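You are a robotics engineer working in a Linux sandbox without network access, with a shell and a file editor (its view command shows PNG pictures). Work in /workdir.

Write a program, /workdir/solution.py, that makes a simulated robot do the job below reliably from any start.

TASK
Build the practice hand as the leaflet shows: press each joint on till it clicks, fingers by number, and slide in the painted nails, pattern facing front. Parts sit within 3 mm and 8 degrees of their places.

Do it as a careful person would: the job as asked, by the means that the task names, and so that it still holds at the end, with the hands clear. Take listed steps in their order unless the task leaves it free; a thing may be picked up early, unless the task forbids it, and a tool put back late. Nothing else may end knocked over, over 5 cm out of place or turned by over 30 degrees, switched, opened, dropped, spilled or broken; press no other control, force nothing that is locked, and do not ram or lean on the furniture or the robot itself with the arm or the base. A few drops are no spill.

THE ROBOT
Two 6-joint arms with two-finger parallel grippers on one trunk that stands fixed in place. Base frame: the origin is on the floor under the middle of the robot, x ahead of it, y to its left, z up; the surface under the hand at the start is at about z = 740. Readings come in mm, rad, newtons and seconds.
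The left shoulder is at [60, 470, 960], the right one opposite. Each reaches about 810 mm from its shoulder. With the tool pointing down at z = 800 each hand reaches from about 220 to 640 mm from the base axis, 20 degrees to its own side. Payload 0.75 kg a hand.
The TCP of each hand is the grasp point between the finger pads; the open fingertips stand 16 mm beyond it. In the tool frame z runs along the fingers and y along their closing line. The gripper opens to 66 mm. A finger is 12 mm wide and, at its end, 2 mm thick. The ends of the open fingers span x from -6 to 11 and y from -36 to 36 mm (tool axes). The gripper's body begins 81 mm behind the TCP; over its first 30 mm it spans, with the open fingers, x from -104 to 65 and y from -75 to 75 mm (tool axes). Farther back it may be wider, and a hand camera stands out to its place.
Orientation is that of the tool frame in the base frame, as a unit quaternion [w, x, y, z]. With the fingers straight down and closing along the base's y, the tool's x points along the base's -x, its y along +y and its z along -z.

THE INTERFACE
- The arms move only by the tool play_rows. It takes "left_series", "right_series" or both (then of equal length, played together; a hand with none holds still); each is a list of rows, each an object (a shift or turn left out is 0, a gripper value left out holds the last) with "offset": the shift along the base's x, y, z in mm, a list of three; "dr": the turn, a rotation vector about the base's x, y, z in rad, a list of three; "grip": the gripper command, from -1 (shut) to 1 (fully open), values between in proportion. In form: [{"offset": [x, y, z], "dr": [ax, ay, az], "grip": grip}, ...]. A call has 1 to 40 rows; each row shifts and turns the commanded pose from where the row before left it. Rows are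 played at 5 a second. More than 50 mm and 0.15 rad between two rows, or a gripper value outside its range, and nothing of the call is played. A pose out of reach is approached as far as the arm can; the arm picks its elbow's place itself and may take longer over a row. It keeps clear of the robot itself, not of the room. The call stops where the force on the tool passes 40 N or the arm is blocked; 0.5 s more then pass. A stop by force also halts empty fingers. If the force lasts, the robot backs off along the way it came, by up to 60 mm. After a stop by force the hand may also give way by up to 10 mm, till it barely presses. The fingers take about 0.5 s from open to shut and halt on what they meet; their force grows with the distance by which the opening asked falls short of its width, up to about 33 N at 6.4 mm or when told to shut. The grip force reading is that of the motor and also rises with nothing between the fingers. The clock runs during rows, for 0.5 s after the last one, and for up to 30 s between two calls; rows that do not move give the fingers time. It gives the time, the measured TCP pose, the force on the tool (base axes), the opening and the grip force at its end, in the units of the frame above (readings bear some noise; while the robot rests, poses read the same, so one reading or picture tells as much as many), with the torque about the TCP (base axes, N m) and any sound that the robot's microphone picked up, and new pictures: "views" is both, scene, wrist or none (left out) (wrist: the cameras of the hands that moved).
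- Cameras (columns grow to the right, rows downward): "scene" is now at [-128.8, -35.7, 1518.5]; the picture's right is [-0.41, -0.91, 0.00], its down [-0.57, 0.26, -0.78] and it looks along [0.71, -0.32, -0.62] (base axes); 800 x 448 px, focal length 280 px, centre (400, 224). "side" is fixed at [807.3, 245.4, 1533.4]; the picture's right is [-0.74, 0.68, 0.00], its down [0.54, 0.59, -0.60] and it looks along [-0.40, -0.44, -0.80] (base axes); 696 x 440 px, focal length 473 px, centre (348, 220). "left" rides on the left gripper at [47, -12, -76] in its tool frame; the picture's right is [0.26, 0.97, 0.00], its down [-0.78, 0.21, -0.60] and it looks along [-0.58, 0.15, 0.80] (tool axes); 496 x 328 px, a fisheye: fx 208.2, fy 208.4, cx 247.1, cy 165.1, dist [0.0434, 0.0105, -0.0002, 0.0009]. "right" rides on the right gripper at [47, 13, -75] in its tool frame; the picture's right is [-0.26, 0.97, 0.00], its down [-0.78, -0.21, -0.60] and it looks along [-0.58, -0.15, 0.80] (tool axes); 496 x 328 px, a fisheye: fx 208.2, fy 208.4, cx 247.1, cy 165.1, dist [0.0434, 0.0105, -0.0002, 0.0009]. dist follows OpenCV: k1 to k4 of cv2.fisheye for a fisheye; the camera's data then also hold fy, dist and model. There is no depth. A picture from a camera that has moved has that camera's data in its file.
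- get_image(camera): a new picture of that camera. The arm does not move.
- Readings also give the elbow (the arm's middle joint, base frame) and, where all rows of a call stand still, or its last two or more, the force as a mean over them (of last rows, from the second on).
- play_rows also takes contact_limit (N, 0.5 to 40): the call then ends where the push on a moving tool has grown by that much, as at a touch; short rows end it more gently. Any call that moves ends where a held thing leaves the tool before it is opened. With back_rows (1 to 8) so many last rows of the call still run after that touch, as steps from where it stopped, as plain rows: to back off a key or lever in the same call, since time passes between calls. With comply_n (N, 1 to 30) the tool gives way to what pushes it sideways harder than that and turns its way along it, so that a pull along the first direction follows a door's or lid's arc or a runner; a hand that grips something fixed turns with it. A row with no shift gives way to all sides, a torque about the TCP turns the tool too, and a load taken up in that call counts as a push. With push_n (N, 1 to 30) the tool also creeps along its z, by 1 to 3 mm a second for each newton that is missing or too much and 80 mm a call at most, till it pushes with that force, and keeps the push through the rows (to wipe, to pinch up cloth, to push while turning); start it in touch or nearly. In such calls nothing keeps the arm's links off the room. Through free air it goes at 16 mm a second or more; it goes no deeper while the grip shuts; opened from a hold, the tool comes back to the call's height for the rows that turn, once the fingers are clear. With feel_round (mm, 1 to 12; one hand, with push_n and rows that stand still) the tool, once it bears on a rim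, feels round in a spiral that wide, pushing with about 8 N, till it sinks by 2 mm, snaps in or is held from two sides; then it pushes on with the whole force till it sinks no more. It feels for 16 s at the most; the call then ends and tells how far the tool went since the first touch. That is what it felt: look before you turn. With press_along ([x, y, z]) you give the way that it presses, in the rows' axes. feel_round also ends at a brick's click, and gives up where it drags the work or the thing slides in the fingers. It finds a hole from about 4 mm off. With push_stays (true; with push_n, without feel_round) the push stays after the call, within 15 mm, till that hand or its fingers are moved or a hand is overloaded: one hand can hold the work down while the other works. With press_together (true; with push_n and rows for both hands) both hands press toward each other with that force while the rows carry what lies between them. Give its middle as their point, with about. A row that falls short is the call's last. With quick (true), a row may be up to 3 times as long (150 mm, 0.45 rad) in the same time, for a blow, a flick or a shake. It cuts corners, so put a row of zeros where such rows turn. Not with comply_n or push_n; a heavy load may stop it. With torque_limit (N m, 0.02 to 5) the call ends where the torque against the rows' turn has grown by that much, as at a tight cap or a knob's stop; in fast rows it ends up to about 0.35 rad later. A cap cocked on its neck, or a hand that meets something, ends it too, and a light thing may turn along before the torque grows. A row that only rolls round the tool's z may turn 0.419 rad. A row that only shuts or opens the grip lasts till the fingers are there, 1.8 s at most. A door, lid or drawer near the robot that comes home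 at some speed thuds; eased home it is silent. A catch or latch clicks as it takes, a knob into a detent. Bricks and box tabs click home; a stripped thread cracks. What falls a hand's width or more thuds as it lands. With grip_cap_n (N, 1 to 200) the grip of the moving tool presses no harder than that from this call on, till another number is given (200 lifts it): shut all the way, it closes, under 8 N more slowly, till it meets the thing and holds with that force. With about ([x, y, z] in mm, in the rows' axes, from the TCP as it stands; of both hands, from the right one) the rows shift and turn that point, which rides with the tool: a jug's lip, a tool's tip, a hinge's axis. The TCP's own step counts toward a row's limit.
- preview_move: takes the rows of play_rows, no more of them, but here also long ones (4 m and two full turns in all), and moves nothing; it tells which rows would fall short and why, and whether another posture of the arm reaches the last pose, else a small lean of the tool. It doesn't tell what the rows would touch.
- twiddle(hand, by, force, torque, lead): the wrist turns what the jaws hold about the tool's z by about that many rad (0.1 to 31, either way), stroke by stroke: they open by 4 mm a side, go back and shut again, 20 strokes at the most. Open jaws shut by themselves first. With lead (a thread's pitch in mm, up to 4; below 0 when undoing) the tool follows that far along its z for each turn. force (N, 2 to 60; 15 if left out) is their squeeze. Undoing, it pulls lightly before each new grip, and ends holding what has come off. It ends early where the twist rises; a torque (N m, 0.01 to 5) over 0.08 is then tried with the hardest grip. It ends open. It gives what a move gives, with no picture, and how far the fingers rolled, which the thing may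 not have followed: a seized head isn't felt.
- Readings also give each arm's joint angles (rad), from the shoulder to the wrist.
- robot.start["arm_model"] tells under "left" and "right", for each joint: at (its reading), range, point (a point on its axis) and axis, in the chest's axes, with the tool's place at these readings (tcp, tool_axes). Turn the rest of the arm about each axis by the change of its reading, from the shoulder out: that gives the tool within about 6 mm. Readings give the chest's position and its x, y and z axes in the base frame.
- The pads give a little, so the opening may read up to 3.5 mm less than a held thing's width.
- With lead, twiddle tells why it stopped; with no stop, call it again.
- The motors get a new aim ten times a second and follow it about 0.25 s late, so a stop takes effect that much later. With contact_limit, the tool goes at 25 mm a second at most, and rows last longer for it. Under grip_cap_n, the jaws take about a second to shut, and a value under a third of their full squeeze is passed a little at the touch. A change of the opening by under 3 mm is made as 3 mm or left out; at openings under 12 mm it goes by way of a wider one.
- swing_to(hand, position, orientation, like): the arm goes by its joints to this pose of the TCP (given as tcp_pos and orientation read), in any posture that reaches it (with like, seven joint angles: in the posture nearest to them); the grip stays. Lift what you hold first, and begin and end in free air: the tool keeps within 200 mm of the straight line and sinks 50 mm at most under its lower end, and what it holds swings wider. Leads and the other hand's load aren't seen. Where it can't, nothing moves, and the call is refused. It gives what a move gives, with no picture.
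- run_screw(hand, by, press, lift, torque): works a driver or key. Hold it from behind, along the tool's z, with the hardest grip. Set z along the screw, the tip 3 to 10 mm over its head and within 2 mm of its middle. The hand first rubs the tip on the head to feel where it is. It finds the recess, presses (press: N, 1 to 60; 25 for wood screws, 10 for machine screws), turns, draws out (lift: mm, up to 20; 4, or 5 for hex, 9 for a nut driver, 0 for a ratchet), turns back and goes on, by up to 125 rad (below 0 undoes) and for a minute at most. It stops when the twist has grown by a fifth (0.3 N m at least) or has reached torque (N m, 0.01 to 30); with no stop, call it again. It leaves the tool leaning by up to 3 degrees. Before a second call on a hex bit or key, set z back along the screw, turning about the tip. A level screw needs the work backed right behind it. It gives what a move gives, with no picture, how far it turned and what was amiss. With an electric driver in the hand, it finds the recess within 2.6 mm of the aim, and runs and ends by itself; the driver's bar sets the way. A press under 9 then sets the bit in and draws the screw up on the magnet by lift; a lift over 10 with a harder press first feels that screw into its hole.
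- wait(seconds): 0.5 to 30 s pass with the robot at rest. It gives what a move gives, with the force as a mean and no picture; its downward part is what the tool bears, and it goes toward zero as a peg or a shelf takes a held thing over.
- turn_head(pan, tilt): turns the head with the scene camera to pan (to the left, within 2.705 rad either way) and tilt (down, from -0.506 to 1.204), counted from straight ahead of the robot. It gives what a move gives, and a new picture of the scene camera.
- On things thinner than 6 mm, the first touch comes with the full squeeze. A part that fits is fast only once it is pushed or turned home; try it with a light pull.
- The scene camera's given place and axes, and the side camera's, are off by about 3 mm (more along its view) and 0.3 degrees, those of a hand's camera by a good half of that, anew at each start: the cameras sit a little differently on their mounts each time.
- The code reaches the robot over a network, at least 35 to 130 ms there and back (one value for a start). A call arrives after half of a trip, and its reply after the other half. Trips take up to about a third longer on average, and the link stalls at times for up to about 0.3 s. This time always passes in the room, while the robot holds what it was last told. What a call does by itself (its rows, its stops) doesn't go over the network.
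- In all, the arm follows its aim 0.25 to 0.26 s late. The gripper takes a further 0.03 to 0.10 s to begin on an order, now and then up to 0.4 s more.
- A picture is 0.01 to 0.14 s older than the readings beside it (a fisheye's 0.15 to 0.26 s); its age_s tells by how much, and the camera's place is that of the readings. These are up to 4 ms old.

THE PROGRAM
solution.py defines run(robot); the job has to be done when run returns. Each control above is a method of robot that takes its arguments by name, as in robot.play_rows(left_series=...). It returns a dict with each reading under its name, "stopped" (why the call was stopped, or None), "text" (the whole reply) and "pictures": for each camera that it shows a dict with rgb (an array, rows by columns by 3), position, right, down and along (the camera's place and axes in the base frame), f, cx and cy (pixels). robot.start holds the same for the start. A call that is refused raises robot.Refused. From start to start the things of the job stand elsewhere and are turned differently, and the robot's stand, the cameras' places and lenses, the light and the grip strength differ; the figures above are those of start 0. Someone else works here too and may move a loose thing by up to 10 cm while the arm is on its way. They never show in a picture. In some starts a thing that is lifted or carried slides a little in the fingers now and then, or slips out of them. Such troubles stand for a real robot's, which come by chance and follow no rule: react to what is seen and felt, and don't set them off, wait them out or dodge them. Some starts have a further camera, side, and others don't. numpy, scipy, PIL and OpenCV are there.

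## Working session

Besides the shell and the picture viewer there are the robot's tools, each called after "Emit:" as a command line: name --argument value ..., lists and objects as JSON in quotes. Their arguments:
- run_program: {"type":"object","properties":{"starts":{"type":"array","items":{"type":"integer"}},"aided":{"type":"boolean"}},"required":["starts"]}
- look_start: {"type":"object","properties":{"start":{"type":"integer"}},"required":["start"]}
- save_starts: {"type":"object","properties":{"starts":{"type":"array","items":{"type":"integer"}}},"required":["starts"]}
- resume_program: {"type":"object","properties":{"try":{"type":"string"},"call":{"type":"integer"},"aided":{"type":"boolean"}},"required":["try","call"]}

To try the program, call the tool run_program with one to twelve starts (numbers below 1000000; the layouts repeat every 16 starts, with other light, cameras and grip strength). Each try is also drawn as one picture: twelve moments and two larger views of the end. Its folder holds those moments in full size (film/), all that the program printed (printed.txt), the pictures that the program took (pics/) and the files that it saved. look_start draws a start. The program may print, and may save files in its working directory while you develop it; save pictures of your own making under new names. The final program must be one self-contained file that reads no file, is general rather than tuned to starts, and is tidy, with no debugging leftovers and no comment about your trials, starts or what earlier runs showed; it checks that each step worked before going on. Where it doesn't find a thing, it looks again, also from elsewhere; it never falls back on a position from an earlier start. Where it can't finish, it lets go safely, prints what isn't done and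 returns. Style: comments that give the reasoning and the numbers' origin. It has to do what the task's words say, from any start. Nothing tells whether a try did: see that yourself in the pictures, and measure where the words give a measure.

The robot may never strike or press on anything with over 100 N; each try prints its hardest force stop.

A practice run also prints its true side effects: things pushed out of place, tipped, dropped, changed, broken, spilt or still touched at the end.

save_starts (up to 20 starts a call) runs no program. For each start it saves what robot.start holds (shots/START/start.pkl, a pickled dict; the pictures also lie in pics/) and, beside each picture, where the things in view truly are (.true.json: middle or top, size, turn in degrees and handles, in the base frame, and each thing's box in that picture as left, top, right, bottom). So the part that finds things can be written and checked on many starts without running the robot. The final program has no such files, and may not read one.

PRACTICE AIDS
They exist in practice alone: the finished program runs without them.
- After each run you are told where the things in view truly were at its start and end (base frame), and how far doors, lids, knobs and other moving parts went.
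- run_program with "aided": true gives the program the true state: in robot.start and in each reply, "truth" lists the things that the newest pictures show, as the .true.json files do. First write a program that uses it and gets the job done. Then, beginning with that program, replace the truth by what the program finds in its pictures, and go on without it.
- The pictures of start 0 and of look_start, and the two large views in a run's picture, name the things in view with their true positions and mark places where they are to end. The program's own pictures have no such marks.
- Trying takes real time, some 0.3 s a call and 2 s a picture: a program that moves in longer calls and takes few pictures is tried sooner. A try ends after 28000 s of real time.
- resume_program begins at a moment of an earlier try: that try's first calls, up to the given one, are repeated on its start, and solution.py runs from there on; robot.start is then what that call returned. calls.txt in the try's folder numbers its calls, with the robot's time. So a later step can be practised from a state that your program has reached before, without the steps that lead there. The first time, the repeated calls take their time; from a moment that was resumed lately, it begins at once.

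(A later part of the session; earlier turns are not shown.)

```bash
cd /workdir; cat src/f_*.py src/g_*.py
```

```text
# ---------------------------------------------------------------- parts and their grasps

PAD_MIDDLE = 3.5    # of the pointed pads, along the tool's x
JAW_ROOM = 9.       # the jaws open by so much more than a part's width
# pose: of the tool in the part's axes; risk: the cost of holding the part so; pressing: that of pressing it on so;
# makeshift: above 0, the cost of a grasp in which a lying part may turn, good only for moving it.
GRASP = np.dtype([('pose', float, (4, 4))] + [(name, float) for name in ('width', 'opening', 'risk', 'pressing', 'makeshift')])
TILTS = (0, 15, 30, 37, 45, 52, 60, 75, 90, 105, 120, 135)
AROUND = np.arange(0, 360, 15)


def grasp_family(width, azimuths, tilts, heights, depths, x=0., risk=0.):
    """Grasps across a part's axis; depth is how far along the jaws the axis lies.

    Pressing wants the camera on the low side, where it sees the joint, and a deep, low, steep grip.
    """
    azimuth, tilt, roll, height, depth = grid(azimuths, tilts, (0, 180), heights, depths)
    grasps = np.zeros(len(tilt), GRASP)
    grasps['pose'] = shift(x, 0, height) @ leaning(azimuth, tilt, roll) @ shift(-PAD_MIDDLE, 0, -depth)
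    cost = ((tilt - 25) / 40) ** 2 + roll * tilt / 3000 + (depth - min(depths)) / 8 + (height - min(heights)) / 40
    grasps['pressing'] = np.where(tilt <= 80, cost, np.inf)
    grasps['width'], grasps['opening'], grasps['risk'] = width, min(width + JAW_ROOM, OPEN), risk
    return grasps


def makeshift_grasps(part):
    """Grasps from above with the very ends of the jaws, to get a lying finger or tip out of a tight place."""
    across = grid((0, -15, 15, -30, 30, -45, 45), np.linspace(7, part.trunk - 7, 4), (0,))
    by_ends = grid((-70, 70, 90), (part.length / 2,), (-4, 0, 4))
    askew, along, aside = np.hstack([across, by_ends])
    k, flip, pitch, lean, room = grid(np.arange(len(askew)), (0, 180), np.arange(-60, 61, 10), (0, -12, 12), (JAW_ROOM, 5))
    askew, along, aside = rad(askew[k]), along[k], aside[k]
    pose = part.world()
    heading = np.arctan2(pose[Y, Z], pose[X, Z])
    tools = (shift(*(pose[:3, 3] + np.outer(along, pose[:3, Z])).T) @ turn(Z, heading + askew + rad(flip))
             @ turn(X, rad(lean)) @ shift(x=aside) @ leaning(0, pitch) @ shift(-PAD_MIDDLE, 0, -13))
    sine, cosine = np.abs(np.sin(askew)), np.cos(askew) + 1e-3
    grasps = np.zeros(len(k), GRASP)
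    grasps['pose'], grasps['pressing'] = inv(pose) @ tools, np.inf
    grasps['width'] = np.round(np.minimum((18 + 10 * sine) / cosine, part.length * sine + 18 * cosine))
    grasps['opening'] = grasps['width'] + room
    grasps['makeshift'] = (0.1 + sine + np.abs(aside) / 8 + (JAW_ROOM - room) / 4 + np.abs(lean) / 40
                           + np.abs(along - part.trunk / 2) / 40 + (pitch / 100) ** 2)
    return grasps[grasps['opening'] <= OPEN]


def shapes_of(kind, number):
    if kind in ('finger', 'nail'):
        return {'finger': finger_shapes, 'nail': nail_shapes}[kind](number)
    return {'cuff': cuff_shapes, 'palm': palm_shapes, 'tip': tip_shapes}[kind]()


@functools.lru_cache(None)
def grasps_of(kind, length):
    if kind == 'cuff':
        families = [grasp_family(41.3, (0, 180), TILTS, (13,), (8,)),
                    grasp_family(57.1, (90, 270), TILTS, (13,), (8,), risk=0.4)]
    elif kind == 'palm':
        families = [grasp_family(27.5, (0, 180), TILTS[:7], (68,), (4,), x, risk=abs(x) / 20) for x in (-25, 0, 25)]
    elif kind == 'nail':    # by its edges a nail may spring out, so that is for one that has fallen
        families = [grasp_family(2, (0, 180), TILTS[:8] + (68,), (32,), (10,)),
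                    grasp_family(11, (90, 270), TILTS[:9] + (68,), (32,), (10,), risk=6)]
    else:
        families = [grasp_family(18.3, AROUND, TILTS, (14, 20) if length < 40 else (14, 22, length - 18), (5, 11))]
    grasps = np.concatenate(families)
    if kind == 'palm':    # the only part that is large enough to reach the hand or its camera
        hand = np.vstack([hand_points(OPEN)[1], (47, 0, -70)])
        solids = Frame(None, None, palm_shapes()).solids
        room = [min(solid.distance(apply(pose, hand)).min() for solid in solids) for pose in grasps['pose']]
        grasps = grasps[np.array(room) > 10]
    return grasps


class Part(Frame):
    """A part of the kit, wherever it is."""

    def __init__(self, kind, number=0):
        super().__init__(np.eye(4), None, shapes_of(kind, number))
        self.kind, self.number = kind, number
        self.name = kind + (' %d' % number if number else '')
        self.paint = {'cuff': 'green', 'nail': COLOUR.get(number)}.get(kind, 'skin')
        self.round = kind in ('finger', 'tip')
        self.length = max(solid.points[:, Z].max() for solid in self.solids)
        self.trunk = self.length - PEG_HEIGHT * (kind in ('finger', 'palm'))
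        self.grasps = grasps_of(kind, self.length)
        self.grasp = None     # the one it is held by
        self.shunned = []     # poses of the tool, in its axes, that have failed
        self.made_for = 0     # the finger that a tip has been felt to belong to
        self.refused = []     # the fingers that it has not fitted
        self.fetched = False
        self.last_seen = None

    def middle(self):
        return apply(self.world(), (0, 0, self.trunk / 2))

    def lying(self):
        return abs(self.world()[Z, Z]) < 0.7

    def in_jaws(self, pose):
        """What is known of its pose in the jaws: it can't move across them, and a flat nail can only swing."""
        askew = 1.2 if self.kind == 'nail' and self.grasp['width'] < 5 else 4
        return spread((1.5, 0.5, 1.5), (askew, 5, askew), pose)

    def revise_grasp(self):
        """If it has turned or slid in the jaws, that is its grasp from now on."""
        off = untwist(self.pose @ self.grasp['pose'][0])
        if norm(off[:3]) > 4 or norm(off[3:]) > rad(8):
            self.grasp['pose'], self.home = inv(self.pose), self.pose
            self.grasp['pressing'] += norm(off[:3]) / 5 + 3 * norm(off[3:]) if norm(off[3:]) < 0.5 else np.inf

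    def rests(self):
        """How it can rest on a level top at the origin: standing, face down and face up."""
        lying = turn(X, np.pi / 2) @ shift(z=-self.trunk / 2)
        height = max(solid.points[:, Y].max() for solid in self.solids)
        return [np.eye(4), shift(z=height) @ lying, shift(z=height) @ turn(Y, np.pi) @ lying]

    def lookalikes(self):
        """Turns about its middle after which it looks much the same."""
        middle = shift(z=self.trunk / 2)
        turns = [turn(Z, np.pi)]
        if self.round:
            turns += [turn(X, np.pi), turn(Y, np.pi)] + list(turn(Z, rad([-135, -90, -45, 45, 90, 135])))
        return [middle @ some @ inv(middle) for some in turns]


def grips(arm, part, grasp):
    """Whether the shut jaws are as far apart as they would be with the part between them."""
    if grasp['makeshift'][0]:
        return arm.width > 12
    return max(0.3, grasp['width'][0] - 4) < arm.width < grasp['width'][0] + 4


# ---------------------------------------------------------------- choosing grasps

REGRASP = 2.5    # the cost of putting a part down and taking it anew


def holding_cost(arm, places, grasps, relief, coarse=False):
    """For each pose of a part and each grasp, the cost of taking or leaving it there: by joints and room."""
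    upward = np.einsum('pi,gij->pgj', places[:, Z, :3], grasps['pose'][:, :3, :3])    # in the tool's axes
    unfit = (np.abs(places[:, Z, Z, None]) > 0.7) & (grasps['makeshift'] > 0)
    # Slanting jaws would tip a standing part, and past 17 degrees the lower one can't get under a lying one.
    place, grasp = np.nonzero((np.abs(upward[..., Y]) < 0.3) & (upward[..., Z] < -0.15) & ~unfit)
    costs = np.full(upward.shape[:2], np.inf)
    if len(place):
        tools = places[place] @ grasps['pose'][grasp]
        left = spare(arm.joints_for(tools))
        if not coarse:
            left = np.minimum(left, spare(arm.joints_for(shift(z=45) @ tools)) + 0.05)
        for opening in np.unique(grasps['opening']):
            these = (left > 0) & (grasps['opening'][grasp] == opening)
            costs[place[these], grasp[these]] = (1.5 * np.clip(1 - left[these] / 0.25, 0, 1) ** 2
                                                 + relief.cost(tools[these], opening, coarse))
    return costs + 8 * upward[..., Y] ** 2 + grasps['risk']


def pressing_cost(arm, seat, grasps, relief):
    """The same for pressing a part on; a nearly straight elbow moves in jerks, and at such a wrist the force readings go wild."""
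    costs = grasps['pressing'].copy()
    some = np.isfinite(costs)
    if some.any():
        q = arm.joints_for(seat @ grasps['pose'][some])
        costs[some] += (holding_cost(arm, seat[None], grasps[some], relief)[0]
                        + 2 * np.clip(1.1 - q[:, 2], 0, 1) + 4 * np.clip(0.6 - q[:, 4], 0, 1))
    return costs


def taking_cost(arms, part, grasps, relief):
    """For each arm and grasp, the cost of taking a part where it is."""
    costs = np.array([holding_cost(arm, part.world()[None], grasps, relief)[0] for arm in arms]) + grasps['makeshift']
    for pose in part.shunned:
        off = untwist(inv(pose) @ grasps['pose'])
        costs += 1.5 * ((norm(off[:, :3], axis=1) < 20) & (norm(off[:, 3:], axis=1) < 0.35))
    return costs


def tightness(arms, part, relief):
    """The cost of the easiest way to get hold of a part."""
    cost = taking_cost(arms, part, part.grasps, relief).min()
    if cost > 1 and part.round and part.lying():
        cost = min(cost, taking_cost(arms, part, makeshift_grasps(part), relief).min())
    return cost


class Plan:
    """The cheapest way to bring a part to its seat, by way of the given resting poses if need be.

    Unless it is due, the part is only brought as far as the first of these.
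    """

    def __init__(self, arms, part, seat, rests, relief, due=True):
        self.arms, self.part, self.seat, self.rests, self.relief, self.due = arms, part, seat, rests, relief, due
        self.pressing = np.array([pressing_cost(arm, seat, part.grasps, relief) for arm in arms])

    def resting_cost(self, arm, rests, grasps, coarse=False):
        if self.part.kind == 'nail':    # it has to be fitted into its rests
            return np.array([pressing_cost(arm, rest, grasps, self.relief) for rest in rests])
        return holding_cost(arm, shift(z=2) @ rests, grasps, self.relief, coarse)

    def by_rests(self):
        """The cost from each resting pose on, and from each grasp by way of one; with up to three regrasps."""
        resting = np.array([self.resting_cost(arm, self.rests, self.part.grasps, True) for arm in self.arms])
        onward = np.inf
        for _ in range(3):
            values = REGRASP + (resting + np.minimum(self.pressing, onward)[:, None]).min((0, 2))
            onward = (resting + values[:, None]).min(1, initial=np.inf)
        return values, onward

    def first_grasp(self):
        """Cost, arm and grasp for taking the part where it is."""
        grasps = self.part.grasps
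        taking = taking_cost(self.arms, self.part, grasps, self.relief)
        total = taking + (self.pressing if self.due else np.inf)
        if total.min() > REGRASP + 0.5:
            total = np.minimum(total, taking + self.by_rests[1])
        if total.min() > 2 * REGRASP + 1 and self.part.round and self.part.lying():
            makeshift = makeshift_grasps(self.part)
            taking = taking_cost(self.arms, self.part, makeshift, self.relief)
            grasps, total = np.r_[grasps, makeshift], np.c_[total, taking + 2 * REGRASP + 1]
        arm, grasp = np.unravel_index(total.argmin(), total.shape)
        return total.min(), self.arms[arm], grasps[grasp:grasp + 1].copy()

    def destination(self, arm, grasp):
        """Where to bring the part as it lies in the jaws: the seat, a resting pose or nowhere."""
        direct = pressing_cost(arm, self.seat, grasp, self.relief)[0] if self.due else np.inf
        if direct <= REGRASP + self.pressing.min() + 1 < np.inf:
            return self.seat
        rests, values = self.rests, np.minimum(self.by_rests[0], 50)
        total = self.resting_cost(arm, rests, grasp)[:, 0] + values
        if self.part.round and not np.isfinite(total).any():    # as a last resort it is laid down rolled to one side
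            lying, rolls = np.abs(rests[:, Z, Z]) < 0.7, turn(Z, rad(np.arange(15, 180, 15)))
            rests, values = (rests[lying, None] @ rolls).reshape(-1, 4, 4), np.repeat(values[lying], len(rolls))
            total = self.resting_cost(arm, rests, grasp)[:, 0] + values + 5 - 2 * np.abs(rests[:, Z, Y])
        least = total.min(initial=np.inf)
        if np.isfinite(min(direct, least)):
            return self.seat if direct <= least else rests[total.argmin()]


# ---------------------------------------------------------------- finding things

TABLE = 740.    # from the robot's description
# log(R / G) and log(B / G) of the coloured things, against white; measured in the hands' pictures.
HUES = {'skin': (0.21, -0.17), 'green': (-0.2, -0.12), 'orange': (0.55, -0.25), 'blue': (-0.3, 0.19),
        'pink': (0.4, 0.2), 'purple': (0.22, 0.52), 'board': (-0.1, 0.08)}


def find_board(view, board, stand):
    """Places the board where its four sides and its stand are darker inside than outside; tells if it fits there."""
    pitch = 5.
    x, y = grid(np.arange(150, 900, pitch), np.arange(-700, 700, pitch))
    pixels = view.pixels(np.c_[x, y, np.full(len(x), TABLE + BOARD_THICKNESS)]).astype(np.float32).reshape(150, -1, 2)
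    light = np.log(10 + cv2.remap(view.image.mean(2), pixels, None, cv2.INTER_LINEAR, borderMode=cv2.BORDER_REPLICATE))
    u, v = grid(*[np.arange(-70, 71) * pitch] * 2)
    in_reach = (np.abs(x - 500) < 200) & (np.abs(y) < 300)    # of both hands
    best = (-np.inf,)
    for yaw in rad(np.arange(-130, -49, 2.5)):
        along, across, _ = apply(turn(Z, -yaw), np.c_[u, v, 0 * u]).T
        rims = [(np.hypot(u, v) - 58, True)] + [rim for sign in (1, -1) for rim in (
            (sign * along - 300, np.abs(across) < 105), (sign * across - 105, np.abs(along) < 300))]
        score = 0
        for outside, span in rims:
            light_band, dark_band = (span & (np.abs(outside - middle) < 8) for middle in (8, -8))
            kernel = light_band / light_band.sum() - dark_band / dark_band.sum()
            score += np.minimum(cv2.filter2D(light, -1, kernel.reshape(141, 141)), 0.3).ravel() * in_reach
        best = max(best, (score.max(), x[score.argmax()], y[score.argmax()], yaw))
    board.pose = shift(best[1], best[2], TABLE + BOARD_THICKNESS) @ turn(Z, best[3])
    return Fit([view], [board, stand], {board: sliding(10, 5)}, (4, 3, 2)).share() > 0.55


class Sight(View):
    """A view that is kept to find things in: its camera and the jaws stay where they were."""
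    STRIDE = 2    # px between the rays that tell what is hidden

    def __init__(self, view, fixtures, jaws, casts):
        vars(self).update(vars(view))
        self.frame = Frame(view.frame.world())
        self.fixtures = self.bodies = fixtures + [Frame(jaw.world(), None, jaw.shapes) for jaw in jaws]
        self.size = self.image[::self.STRIDE, ::self.STRIDE].shape[:2]
        pixels = self.STRIDE * np.stack(grid(*map(np.arange, self.size))[::-1], 1).astype(float)
        self.beams = self.rays(pixels)
        self.depth, paint, _ = self.cast(self.beams)
        self.depth[~self.inside(pixels) | self.grown(paint == INK['robot'], 3)] = 0
        # The board's own colour tells the cast of light and camera; casts holds that of its first pictures.
        logs = np.log(cv2.GaussianBlur(self.image, (0, 0), 0.8) + 2)
        self.hue = (logs[..., [0, 2]] - logs[..., [1]]).reshape(-1, 2)
        on_board = self.hue.reshape(self.image.shape[:2] + (2,))[::self.STRIDE, ::self.STRIDE].reshape(-1, 2)
        on_board = on_board[(paint == INK['board']) & (self.depth > 0)]
        if len(casts) < 5 and len(on_board) > 300:
            casts.append(np.median(on_board, axis=0) - HUES['board'])
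        self.hue -= np.median(casts, axis=0) if casts else 0

    def grown(self, mask, by):
        return cv2.dilate(np.uint8(mask).reshape(self.size), np.ones((2 * by + 1,) * 2)).ravel() > 0

    def covered(self, bodies):
        return self.grown(self.cast(self.beams, bodies)[2] >= 0, 1)

    def sample(self, points):
        """For points in space: the hue seen there, the ray's number and a weight, which is 0 where hidden."""
        local = apply(inv(self.frame.world()), points)
        distance = norm(local, axis=1)
        column, row = np.clip(np.round(self.project(local)), 0, np.array(self.image.shape[1::-1]) - 1).astype(int).T
        beam = row // self.STRIDE * self.size[1] + column // self.STRIDE
        weight = (self.depth[beam] > distance - 3) * (local[:, Z] > 0) * np.minimum(self.focal[0] / distance, 1)
        return self.hue[row * self.image.shape[1] + column], beam, weight.astype(np.float32)


def shows(hues, paint):
    """Whether each hue is that of a paint; shade deepens it, and gloss and blur pale it."""
    share = (hues @ [1, 1j]) / complex(*HUES[paint])
    return (np.abs(np.angle(share)) < 0.42) & (np.abs(share) > 0.55) & (np.abs(share) < 1.9)


def ground(board, places):
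    """The height of board or table at some places."""
    local = apply(inv(board.world()), np.c_[places, np.zeros(len(places))])
    return TABLE + BOARD_THICKNESS * (np.abs(local[:, :2]) < (300, 105)).all(1)


def clutter(sights, board, parts):
    """The height of what else stands on the table, for the cells of a relief.

    A column rises as long as it looks coloured from most sides, or isn't seen at all.
    """
    places = Relief.places().reshape(Relief.SIZE + (2,))[2::5, 2::5]
    size, places = places.shape[:2], places.reshape(-1, 2)
    hidden = [sight.covered(parts) for sight in sights]
    tops = np.full(len(places), TABLE)
    rising = np.nonzero(ground(board, places) == TABLE)[0]
    for z in TABLE + np.arange(5, 115, 10):
        votes = np.zeros(len(rising))
        for sight, mask in zip(sights, hidden):
            hues, beam, weight = sight.sample(np.c_[places[rising], np.full(len(rising), z)])
            votes += weight * np.where(mask[beam], -0.01, (norm(hues, axis=1) > 0.16) - 0.6)
        rising = rising[votes >= 0]
        tops[rising] = z + 15
    tops = cv2.morphologyEx(tops.reshape(size), cv2.MORPH_OPEN, np.ones((2, 2)))
    return np.kron(cv2.dilate(tops, np.ones((3, 3))), np.ones((5, 5)))


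def nails_in_rack(sights, board):
    """The number of the nail in each slot, by colour; the one without a colour is the thumb's."""
    x, z = grid((-3, 0, 3), (18, 24, 30))
    votes = np.zeros((len(RACK_SLOTS), 6))
    for sight, (k, slot) in itertools.product(sights, enumerate(RACK_SLOTS)):
        hues, _, weight = sight.sample(apply(board.world(), np.c_[x, 0 * x, z] + slot))
        votes[k, 2:] += [weight @ shows(hues, COLOUR[n]) for n in (2, 3, 4, 5)]
    return max(itertools.permutations(COLOUR), key=lambda order: votes[range(5), order].sum())


def leeway(pose, mm, degrees, propped):
    """What is known of a resting part; a lying one may be propped up on something by so many mm."""
    if abs(pose[Z, Z]) > 0.7:
        return spread((mm, mm, 0.5), (1, 1, degrees), pose)
    return spread((mm, mm, propped), degrees, pose)


class Search:
    """Looks for loose parts of one paint: first where all sights agree on its colour, then by their outlines."""
    CELL, LEVELS, YAWS = 2., (8., 24., 40.), rad(np.arange(0, 360, 10))

    def __init__(self, sights, board, stand, known, paint):
        self.sights, self.board, self.known, self.paint = sights, board, list(known), paint
        axes = np.arange(230, 800, self.CELL), np.arange(-520, 420, self.CELL)    # the table within reach
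        self.size, self.places = tuple(map(len, axes)), np.stack(grid(*axes), 1)
        self.ground = ground(board, self.places) + 17 * (norm(self.places - stand.world()[:2, 3], axis=1) < 55)
        points = np.vstack([np.c_[self.places, self.ground + level] for level in self.LEVELS])
        self.samples = []
        for sight in sights:
            hues, beam, weight = sight.sample(points)
            self.samples.append((shows(hues, paint), beam, weight))
        self.spent = np.zeros(len(points), bool)
        self.explain(self.known)

    def explain(self, parts):
        """What these parts cover in the pictures says nothing about others."""
        for sight, (_, beam, weight) in zip(self.sights, self.samples):
            weight[sight.covered(parts)[beam]] = 0

    def stencil(self, part, pose):
        """The cells that a resting part fills, level by level."""
        steps = np.arange(-(part.length // 4 + 22), part.length // 4 + 23) * self.CELL
        z, x, y = grid(self.LEVELS, steps, steps)
        points = apply(inv(pose), np.c_[x, y, z])
        filled = np.zeros(len(points), bool)
        for solid in part.solids:
            near = np.nonzero(norm(points - solid.middle, axis=1) < solid.radius)[0]
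            filled[near] |= (solid.distance(points[near]) < 0) & (solid.paint == INK[self.paint])
        return filled.reshape(len(self.LEVELS), len(steps), -1).astype(np.float32)

    def guesses(self, stencils, demand):
        """Parts and poses whose stencils fit the best spot about equally well.

        A cell counts for a part where more than the share demand of the sights shows the paint.
        """
        agreed = sum(weight * (shown - demand) for shown, _, weight in self.samples) / (
            sum(weight for _, _, weight in self.samples) + 0.5)
        agreed = np.where(self.spent, -0.3, agreed).astype(np.float32).reshape((-1,) + self.size)
        scores = np.array([sum(cv2.filter2D(layer, -1, cells, borderType=cv2.BORDER_CONSTANT)
                               for layer, cells in zip(agreed, stencil) if cells.any()).ravel() / np.sqrt(stencil.sum())
                           for _, _, _, stencil in stencils])
        spot = self.places[scores.max(0).argmax()]
        near = np.nonzero(norm(self.places - spot, axis=1) < 12)[0]
        scores, best = scores[:, near], {}
        for (part, rest, yaw, _), row in zip(stencils, scores):
            if row.max() > max(0.8, 0.75 * scores.max(), best.get((part, rest), (0,))[0]):
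                best[part, rest] = row.max(), near[row.argmax()], yaw
        return spot, [(part, rest, cell, yaw) for (part, rest), (_, cell, yaw) in best.items()]

    def poses(self, part, rest, cell, yaw):
        """A blob doesn't tell which way round a part is, unless it stands on a keyed holder."""
        at = shift(*self.places[cell], self.ground[cell])
        if rest:
            return [at @ turn(Z, yaw + half) @ pose for half in (0, np.pi) for pose in part.rests()[1:]]
        if not part.round:
            return [at @ turn(Z, yaw + half) for half in (0, np.pi)]
        holders = [self.board.world() @ shift(*place) for place in HOLDERS]
        return ([pose for pose in holders if norm(pose[:3, 3] - at[:3, 3]) < 5]
                or [at @ turn(Z, angle) for angle in self.YAWS[::4]])

    def judge(self, part, pose):
        """Fits a guess to the nearest sights; its merit is the outline that is found less that which isn't."""
        part.parent, part.pose = None, pose
        for sight in self.sights:
            sight.bodies = sight.fixtures + self.known + [part]
        clear = [-sight.sample(part.middle()[None] + 3 * UP)[2][0] for sight in self.sights]
        sights = [self.sights[k] for k in np.argsort(clear)[:7]]
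        # Each camera may be a millimetre off, which mustn't count against a guess.
        cameras = {sight.frame: sight.frame.pose for sight in sights}
        fit = Fit(sights, [part], {part: leeway(pose, 3, 8, 1.5), **dict.fromkeys(cameras, spread(0.7, 0.01))}, (5, 3, 2))
        for camera, was in cameras.items():
            camera.pose = was
        return fit.merit(), fit.share(), part.pose

    def find(self, wanted):
        """Gives poses to the wanted parts that it finds and returns these."""
        wanted, found = list(wanted), []
        stencils = {part.name: [(rest, yaw, self.stencil(part, turn(Z, yaw) @ part.rests()[rest])) for rest in (0, 1)
                                for yaw in self.YAWS[:36 if part.kind == 'palm' else 18 if rest or not part.round else 1]]
                    for part in {part.name: part for part in wanted}.values()}
        # Labels and pegs break up the paint of the smallest parts, so less is asked in the end.
        for demand in [0.7] * (len(wanted) + 1) + [0.55] * 4:
            if not wanted:
                break
            spot, guesses = self.guesses([(part, *entry) for part in {part.name: part for part in wanted}.values()
                                          for entry in stencils[part.name]], demand)
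            if not guesses:
                continue
            judged = sorted(((*self.judge(part, pose), part) for part, *guess in guesses
                             for pose in self.poses(part, *guess)), key=lambda entry: -entry[0])
            merit, share, pose, part = judged[0]
            if part.round and abs(pose[Z, Z]) < 0.7:    # it may lie rolled to one side, though it seldom does
                judged += [(*self.judge(part, pose @ turn(Z, roll)), part) for roll in rad([-135, -90, -45, 45, 90, 135])]
                _, share, pose, part = max(judged, key=lambda entry: entry[0] + 15 * abs(entry[2][Z, Y]))
            self.told(spot, sorted(judged, key=lambda entry: -entry[0] - 15 * abs(entry[2][Z, Y])))
            if share > 0.55:
                part.pose = pose
                wanted.remove(part)
                found.append(part)
                self.known.append(part)
                self.explain([part])
            self.spent |= np.tile(norm(self.places - spot, axis=1) < (10 if share > 0.35 else 30), len(self.LEVELS))
        return found

    def told(self, spot, judged):
        pass
```

```bash
cd /workdir; cat src/h_*.py src/i_*.py
```

```text
# ---------------------------------------------------------------- what is on the bench

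def note(*things):    # DEV
    print(' ', *[t if isinstance(t, str) else np.round(np.array(t) * ([1, 1, 1, 57.3, 57.3, 57.3] if np.size(t) == 6 else 1), 1) for t in things])    # DEV


def describe(M):    # DEV
    z = M[:3, 2]    # DEV
    return 'az%d t%d%s%s' % (np.degrees(np.arctan2(z[1], z[0])), np.degrees(np.arccos(np.clip(-z[2], -1, 1))) + .5, 'H' if M[2, 0] > 0.05 else '', 's' if abs(M[2, 1]) > .1 else '')    # DEV


FOUND = 0.55    # a thing is where it is thought to be if this share of its outline lies on edges


class Bench:
    """The arms, the kit and what else stands near it, as far as they have been seen."""

    def __init__(self, robot):
        self.robot = robot
        self.arms = [Arm(robot, hand) for hand in SIDE]
        self.board = Frame(np.eye(4), None, board_shapes())
        self.stand = Frame(np.eye(4), self.board, stand_shapes())
        self.parts = []
        self.missing = [Part('cuff'), Part('palm')] + [part for n in COLOUR for part in (
            Part('finger', n), Part('tip'), Part('nail', n))]
        self.clutter = TABLE + 110    # till it has been seen, the table is taken to be as high as the palm
        self.board_found = False
        self.lay_floor()

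    def lay_floor(self):
        """The heights of everything but the kit."""
        places = Relief.places()
        floor = np.maximum(ground(self.board, places), np.ravel(self.clutter))
        floor[places[:, X] < 175] = 893          # the robot's own platform
        floor[np.abs(places[:, Y]) > 590] = 1500    # the hands stay within the robot's width
        if self.board_found:
            # The leaflet leans back somewhere behind the board; there is room there only about the parts that were found.
            aside, behind, _ = apply(inv(self.board.pose), np.c_[places, floor]).T
            foot = 150.
            for x, y, _ in (apply(inv(self.board.pose), part.middle()) for part in self.parts):
                foot = np.maximum(foot, y + 24 - 0.15 * np.abs(aside - x))
            floor = np.maximum(floor, TABLE + 2.5 * (behind - foot))
        self.floor = floor.reshape(Relief.SIZE)

    def held(self, arm):
        return next((part for part in self.parts if part.parent is arm.tool), None)

    def loose(self):
        return [part for part in self.parts if part.parent is None]

    def assembly(self):
        """The stand and what is fast on it; cuff and nails have too much play to tell its pose."""
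        return [self.stand] + [part for part in self.parts if self.stand in part.chain() and part.kind not in ('cuff', 'nail')]

    def landmarks(self):
        return [self.board] + self.assembly()

    def other(self, arm):
        return self.arms[arm is self.arms[0]]

    def lose(self, part):
        part.attach(None)
        part.home, part.last_seen = None, part.middle()
        self.parts.remove(part)
        self.missing.append(part)

    def relief(self, without=(), arm=None, further=()):
        """All there is but for some parts; with one of the arms and further bodies if these are given."""
        bodies = [body for body in [self.board, self.stand] + self.parts if body not in without and self.board_found]
        return Relief(self.floor, [apply(body.world(), body.cloud(1.2)) for body in bodies + list(further)]
                      + ([arm_cloud(arm)] if arm else []))

    def view(self, arm):
        return View(arm.picture(), arm.camera, [self.board, self.stand] + self.parts + arm.jaws + self.other(arm).jaws)

    def sight(self, view, casts):
        return Sight(view, [self.board, self.stand], [jaw for arm in self.arms for jaw in arm.jaws], casts)

    def stand_may_slide(self, mm):
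        """The stand is round, so pictures tell little of its turn till the palm is on."""
        return sliding(mm, mm if self.assembly()[1:] else mm / 15)

    def fit_tool(self, arm, view, stand_within):
        known = len(arm.sightings)
        if known:
            free = {arm.tool: spread(6, 2) if known < 6 else spread(1.5, 0.5), self.stand: self.stand_may_slide(stand_within)}
            return Fit([view], self.landmarks(), free, *(((8, 5, 3, 2), 16) if known < 6 else ((6, 4, 3, 2), 0)))
        # Before its first picture the wrist may be some 4 degrees off, more than one fit can find.
        fits = []
        for roll, spin in ((0, 0), (1, 0), (-1, 0), (0, 1), (0, -1), (1, -1), (-1, 1)):
            arm.tool.pose = arm.pose_at(arm.q + [0, 0, 0, 0.07 * roll, 0, 0.07 * spin])
            fits.append((Fit([view], self.landmarks(), {arm.tool: spread(12, 4)}, (10, 6, 4, 2), 30), arm.tool.pose))
            if fits[-1][0].share() > 0.8:
                break
        fit, arm.tool.pose = max(fits, key=lambda pair: pair[0].hits.sum())
        return fit

    def follow_stand(self, view):
        """Looks for a stand that has slid farther than a fit reaches; tells if it was found."""
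        before, found = self.stand.pose, []
        for x, y in sorted(zip(*grid(*[np.arange(-100, 101, 25)] * 2)), key=lambda offset: norm(offset)):
            self.stand.pose = before @ shift(x, y)
            fit = Fit([view], self.assembly(), {self.stand: sliding(15, 10)}, (8, 5, 3, 2), 20)
            if fit.share() > FOUND and fit.hits.sum() > 40:
                found.append((fit.merit(), self.stand.pose))
                if fit.share() > 0.7:
                    break
        self.stand.pose = max(found, key=lambda pair: pair[0])[1] if found else before
        return bool(found)

    def look(self, arm, stand_within=0.5):
        """Takes a picture and fits the tool's pose to it, and that of the stand, which may have slid."""
        view, tool, stand = self.view(arm), arm.tool.pose, self.stand.pose
        fit = self.fit_tool(arm, view, stand_within)
        if len(arm.sightings) >= 6 and fit.hits[1:].sum() < 0.4 * fit.tried[1:].sum() - 15:
            arm.tool.pose, self.stand.pose = tool, stand
            note('stand?', fit.hits, fit.tried)    # DEV
            fit = self.fit_tool(arm, view, 3 if self.follow_stand(view) else stand_within)
        self.seen(arm, view, fit, tool)    # DEV
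        if fit.share() > 0.5:
            arm.learn(fit.information(arm.tool))
        else:
            arm.tool.pose = tool
        return view

    def locate(self, views, part, prior, search=0, guesses=()):
        """Fits a part to views, also from other guesses of its pose; it stays as it was unless it is found."""
        before, home, fits = part.pose, part.home, []
        for pose in [before, *guesses]:
            part.pose, part.home = pose, None if fits else home
            fit = Fit(views, [part], {part: prior(pose)}, (6, 4, 3, 2), search)
            # Another guess has to be clearly better.
            fits.append((fit.merit() + (0 if fits else 10 + 0.2 * fit.tried.sum()), fit, part.pose))
            hidden = fits[0][1].tried.sum() < 25    # too little of it is in view to doubt it
            if hidden:
                break
        _, fit, pose = max(fits, key=lambda entry: entry[0])
        found = fit.share() >= FOUND
        part.pose = pose    # DEV
        self.located(views, part, fits, fit, before)    # DEV
        part.pose = pose if found else before
        part.home = pose if found and home is not None and fit is not fits[0][1] else home
        return found or hidden

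    def locate_resting(self, views, part):
        guesses = [part.pose @ some for some in part.lookalikes()] if part.round else ()
        return self.locate(views, part, lambda pose: leeway(pose, 2, 5, 0.4), 12, guesses)

    def locate_load(self, views, part, doubt=False):
        """Fits how the part lies in the jaws; it may have slid along them or swung between them."""
        guesses = [part.pose @ some for some in part.lookalikes()] if doubt and part.round else ()
        if self.locate(views, part, part.in_jaws, 0, guesses):
            return True
        pads = shift(PAD_MIDDLE, 0, 8)
        guesses = [pads @ turn(Y, swing) @ inv(pads) @ part.pose for swing in rad([-45, -30, -15, 15, 30, 45])]
        return self.locate(views, part, lambda pose: spread((5, 0.5, 5), (4, 10, 4), pose), 24, guesses)

    def check_loose(self, sight):
        """Gives up the loose parts whose colour is missing where they should be in plain view."""
        for part in self.loose():
            if part.kind != 'nail':
                points = apply(part.world(), part.solids[0].cloud(8) * 0.6 + 0.4 * part.solids[0].middle)
                hues, _, weight = sight.sample(points)
                owner = sight.cast(unit(apply(inv(sight.frame.world()), points)), self.parts)[2]
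                plain = (weight > 0.6) & (owner == self.parts.index(part))
                if plain.mean() > 0.6 and shows(hues[plain], part.paint).mean() < 0.15:
                    note('gone', part.name, part.middle())    # DEV
                    self.lose(part)

    def seen(self, *a): pass    # DEV
    def located(self, *a): pass    # DEV
    def checkpoint(self, *a): pass    # DEV


# ---------------------------------------------------------------- moving about and searching

PARKED = np.array([0., -0.55, 2.1, 0., 1.4, 0.])    # folded, straight ahead of the shoulder
# Views of the board: a point of it, then azimuth, tilt and roll of the tool. They
# differ in every joint, so that they also calibrate the arms.
TOUR = {'right': ((120, -25, 0, 5, 0), (70, -15, 30, 25, 0), (250, -90, -45, -10, 0), (200, 0, 70, 20, 0),
                  (210, 105, -10, 5, 0), (150, 15, 0, 25, 0), (290, 0, -70, 10, 0), (150, -25, 0, 0, 150),
                  (10, -45, 0, 28, 0)),
        'left': ((-110, -25, 0, 8, 0), (-70, -15, 20, 25, 0), (-150, -25, -55, 10, 0), (-110, -25, 60, 25, 0),
                 (-50, 15, -10, 33, 0), (-130, -60, 0, 5, 140), (0, -15, 20, 38, 0))}
# The same for the table round the board.
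OUTSKIRTS = {'right': ((40, -190, 0, -5, 0), (60, -170, 60, 10, 0), (200, -190, -30, -15, 0), (380, -100, -40, -10, 0),
                       (350, -150, 20, -10, 0), (70, 110, 20, 30, 0), (130, 130, -10, 25, 0)),
             'left': ((-40, -190, 0, -5, 0), (-60, -170, 60, 10, 0), (-200, -190, -30, -15, 0), (-300, -60, -30, -5, 0),
                      (-70, 110, 20, 30, 0), (-170, 120, -10, 25, 0))}


def aimed(arm, point, distance, azimuth, tilt, roll=0):
    """Poses of the tool in which its camera has a point in the part of the picture that is free of the jaws."""
    sight = unit(np.array([-0.3, -0.12 * SIDE[arm.hand], 0.95]))
    camera = arm.mount[:3, 3] + np.multiply.outer(distance, sight)
    return shift(*point) @ leaning(azimuth, tilt, roll) @ shift(*-camera.T)


class Scout(Bench):
    """Moves the hands through free air and finds the kit with their cameras."""

    def go(self, arm, pose, at_least=0.):
        """Goes to over a pose, as near to it as is safe without a look."""
        held = self.held(arm)
        load = apply(held.pose, held.cloud(4)) if held else np.zeros((0, 3))
        up, across = way_to(arm, pose, self.relief([held], self.other(arm)), load, at_least)
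        if held or arm.width > OPEN - 5:
            arm.follow(up + across)
        else:
            arm.follow(up)
            arm.follow(across or [arm.q], opening=OPEN)

    def park(self, arm):
        """If the other hand is over this one, it has to go first; if both are caught, this one backs out."""
        for _ in range(3):
            for some in (arm, self.other(arm)):
                if np.abs(arm.q - PARKED).max() < 0.2:
                    return
                try:
                    self.go(some, some.pose_at(PARKED))
                except NoWay:
                    if some is not arm:
                        arm.glide(arm.tool.pose @ shift(z=-25))
        raise NoWay('the %s hand finds no way out' % arm.hand)

    def travel(self, arm, pose, at_least=0.):
        """The other arm first gets out of the way."""
        self.park(self.other(arm))
        self.go(arm, pose, at_least)

    def watch(self, arm, point):
        """Brings the other hand's camera to where it sees a point at right angles to this one's."""
        watcher = self.other(arm)
        azimuth, tilt, distance = grid(np.arange(-90, 91, 15), (10, 22, 35, 48, 60, 72), (140, 160, 185, 220, 260, 300))
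        tools = aimed(watcher, point, distance, azimuth, tilt)
        sights = unit(point - apply_each(tools, watcher.mount[:3, 3]))
        costs = (np.where(spare(watcher.joints_for(tools)) > 0, distance / 60, np.inf) + 2 * np.abs(sights[:, Z] + 0.1)
                 + 4 * (sights @ unit(point - arm.camera.world()[:3, 3])) ** 2)
        relief = self.relief(arm=arm)
        for k in np.argsort(costs)[:np.isfinite(costs).sum()]:
            if relief.gaps(tools[k:k + 1], np.vstack(hand_points(OPEN)), [22])[0, 0] > 14:
                note('watch', describe(tools[k]), distance[k])    # DEV
                return self.go(watcher, tools[k])
        raise Trouble('there is no place to watch from')

    def sight_of(self, arm, point, azimuth, tilt, roll=0, distance=230):
        """Looks at a point from about the given side, counted from the shoulder's; None if the hand can't."""
        side, ahead = SIDE[arm.hand], np.degrees(np.arctan2(*(point - shoulder(arm.hand))[1::-1]))
        aside, steeper, farther = grid(np.arange(-30, 31, 15), np.arange(-20, 41, 5), (0, -30, 40))
        tools = aimed(arm, point, distance + farther, ahead + side * azimuth + aside, tilt + steeper, side * roll)
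        costs = np.abs(aside) / 15 + np.abs(steeper) / 7 + np.abs(farther) / 25
        clear = self.relief().gaps(tools, np.vstack(hand_points(OPEN, True)), [13])[0] > 15
        costs[~clear | (spare(arm.joints_for(tools)) < 0.1)] = np.inf
        for k in np.argsort(costs)[:min(3, np.isfinite(costs).sum())]:
            try:
                self.travel(arm, tools[k])
            except NoWay:
                continue
            return self.sight(self.look(arm, 2), arm.casts)

    def tour(self, stops):
        sights = [self.sight_of(arm, apply(self.board.pose, (x, y, 0)), *angles)
                  for arm in self.arms for x, y, *angles in stops[arm.hand]]
        return [sight for sight in sights if sight]

    def circle(self, point):
        """Sights of the table round a point from four sides."""
        point = np.r_[point[:2], TABLE + 15]
        arms = sorted(self.arms, key=lambda arm: norm(point - shoulder(arm.hand)))
        second = arms[1] if norm(point - shoulder(arms[1].hand)) < 720 else arms[0]
        sights = [self.sight_of(arm, point, *angles) for arm, angles in (
            (arms[0], (-50, 5)), (arms[0], (0, 25)), (arms[0], (60, 15)), (second, (15, 5)))]
        return [sight for sight in sights if sight]

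    def find_missing(self, sights):
        """Large parts first, as they may hide the others."""
        for sight in sights:
            self.check_loose(sight)
        for kinds in (('cuff',), ('palm',), ('finger', 'tip')):
            wanted = [part for part in self.missing if part.kind in kinds]
            if wanted and sights:
                for part in Search(sights, self.board, self.stand, self.parts, wanted[0].paint).find(wanted):
                    note('found', part.name, part.middle(), 'lying' * int(part.lying()))    # DEV
                    self.missing.remove(part)
                    self.parts.append(part)
                    if part.last_seen is not None and norm(part.middle() - part.last_seen) > 15:
                        part.shunned = []
        self.lay_floor()

    def search(self):
        """Looks for the missing parts where they were last seen, then all over the board, then round it."""
        sights = []
        for part in list(self.missing):
            if part in self.missing and part.last_seen is not None:
                sights += self.circle(part.last_seen)
                self.find_missing(sights)
        for stops in (TOUR, OUTSKIRTS):
            if self.missing:
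                sights += self.tour(stops)
                self.find_missing(sights)
        for part in self.missing:
            part.last_seen = None

    def survey(self):
        """Finds the board with the head's camera, then the kit and the clutter with those of the hands."""
        for arm in self.arms:
            self.park(arm)
        for pan, tilt in ((-0.1, 0.75), (-0.4, 0.65), (0.2, 0.85)):
            picture = self.robot.turn_head(pan=pan, tilt=tilt)['pictures']['scene']
            view = View(picture, Frame(camera_pose(picture)), [self.board, self.stand])
            self.board_found = find_board(view, self.board, self.stand)
            if self.board_found:
                break
        else:
            raise Trouble('the board was not found')
        self.lay_floor()
        sights = self.tour(TOUR)
        if min(len(arm.sightings) for arm in self.arms) < 4:
            raise Trouble("the hands' cameras don't make out the board")
        for sight in sights:    # the first pictures gain from what later ones showed of the stand
            Fit([sight], [self.board, self.stand], {sight.frame: spread(1.5, 0.5)}, (4, 3, 2))
        for number, slot in zip(nails_in_rack(sights, self.board), RACK_SLOTS):
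            nail = next(part for part in self.missing if part.name == 'nail %d' % number)
            nail.pose = self.board.pose @ shift(*slot)
            self.missing.remove(nail)
            self.parts.append(nail)
        self.find_missing(sights)
        if self.missing:
            sights += self.tour(OUTSKIRTS)
            self.find_missing(sights)
        self.clutter = clutter([self.sight(view, [])] + sights, self.board, self.parts)
        self.lay_floor()
```

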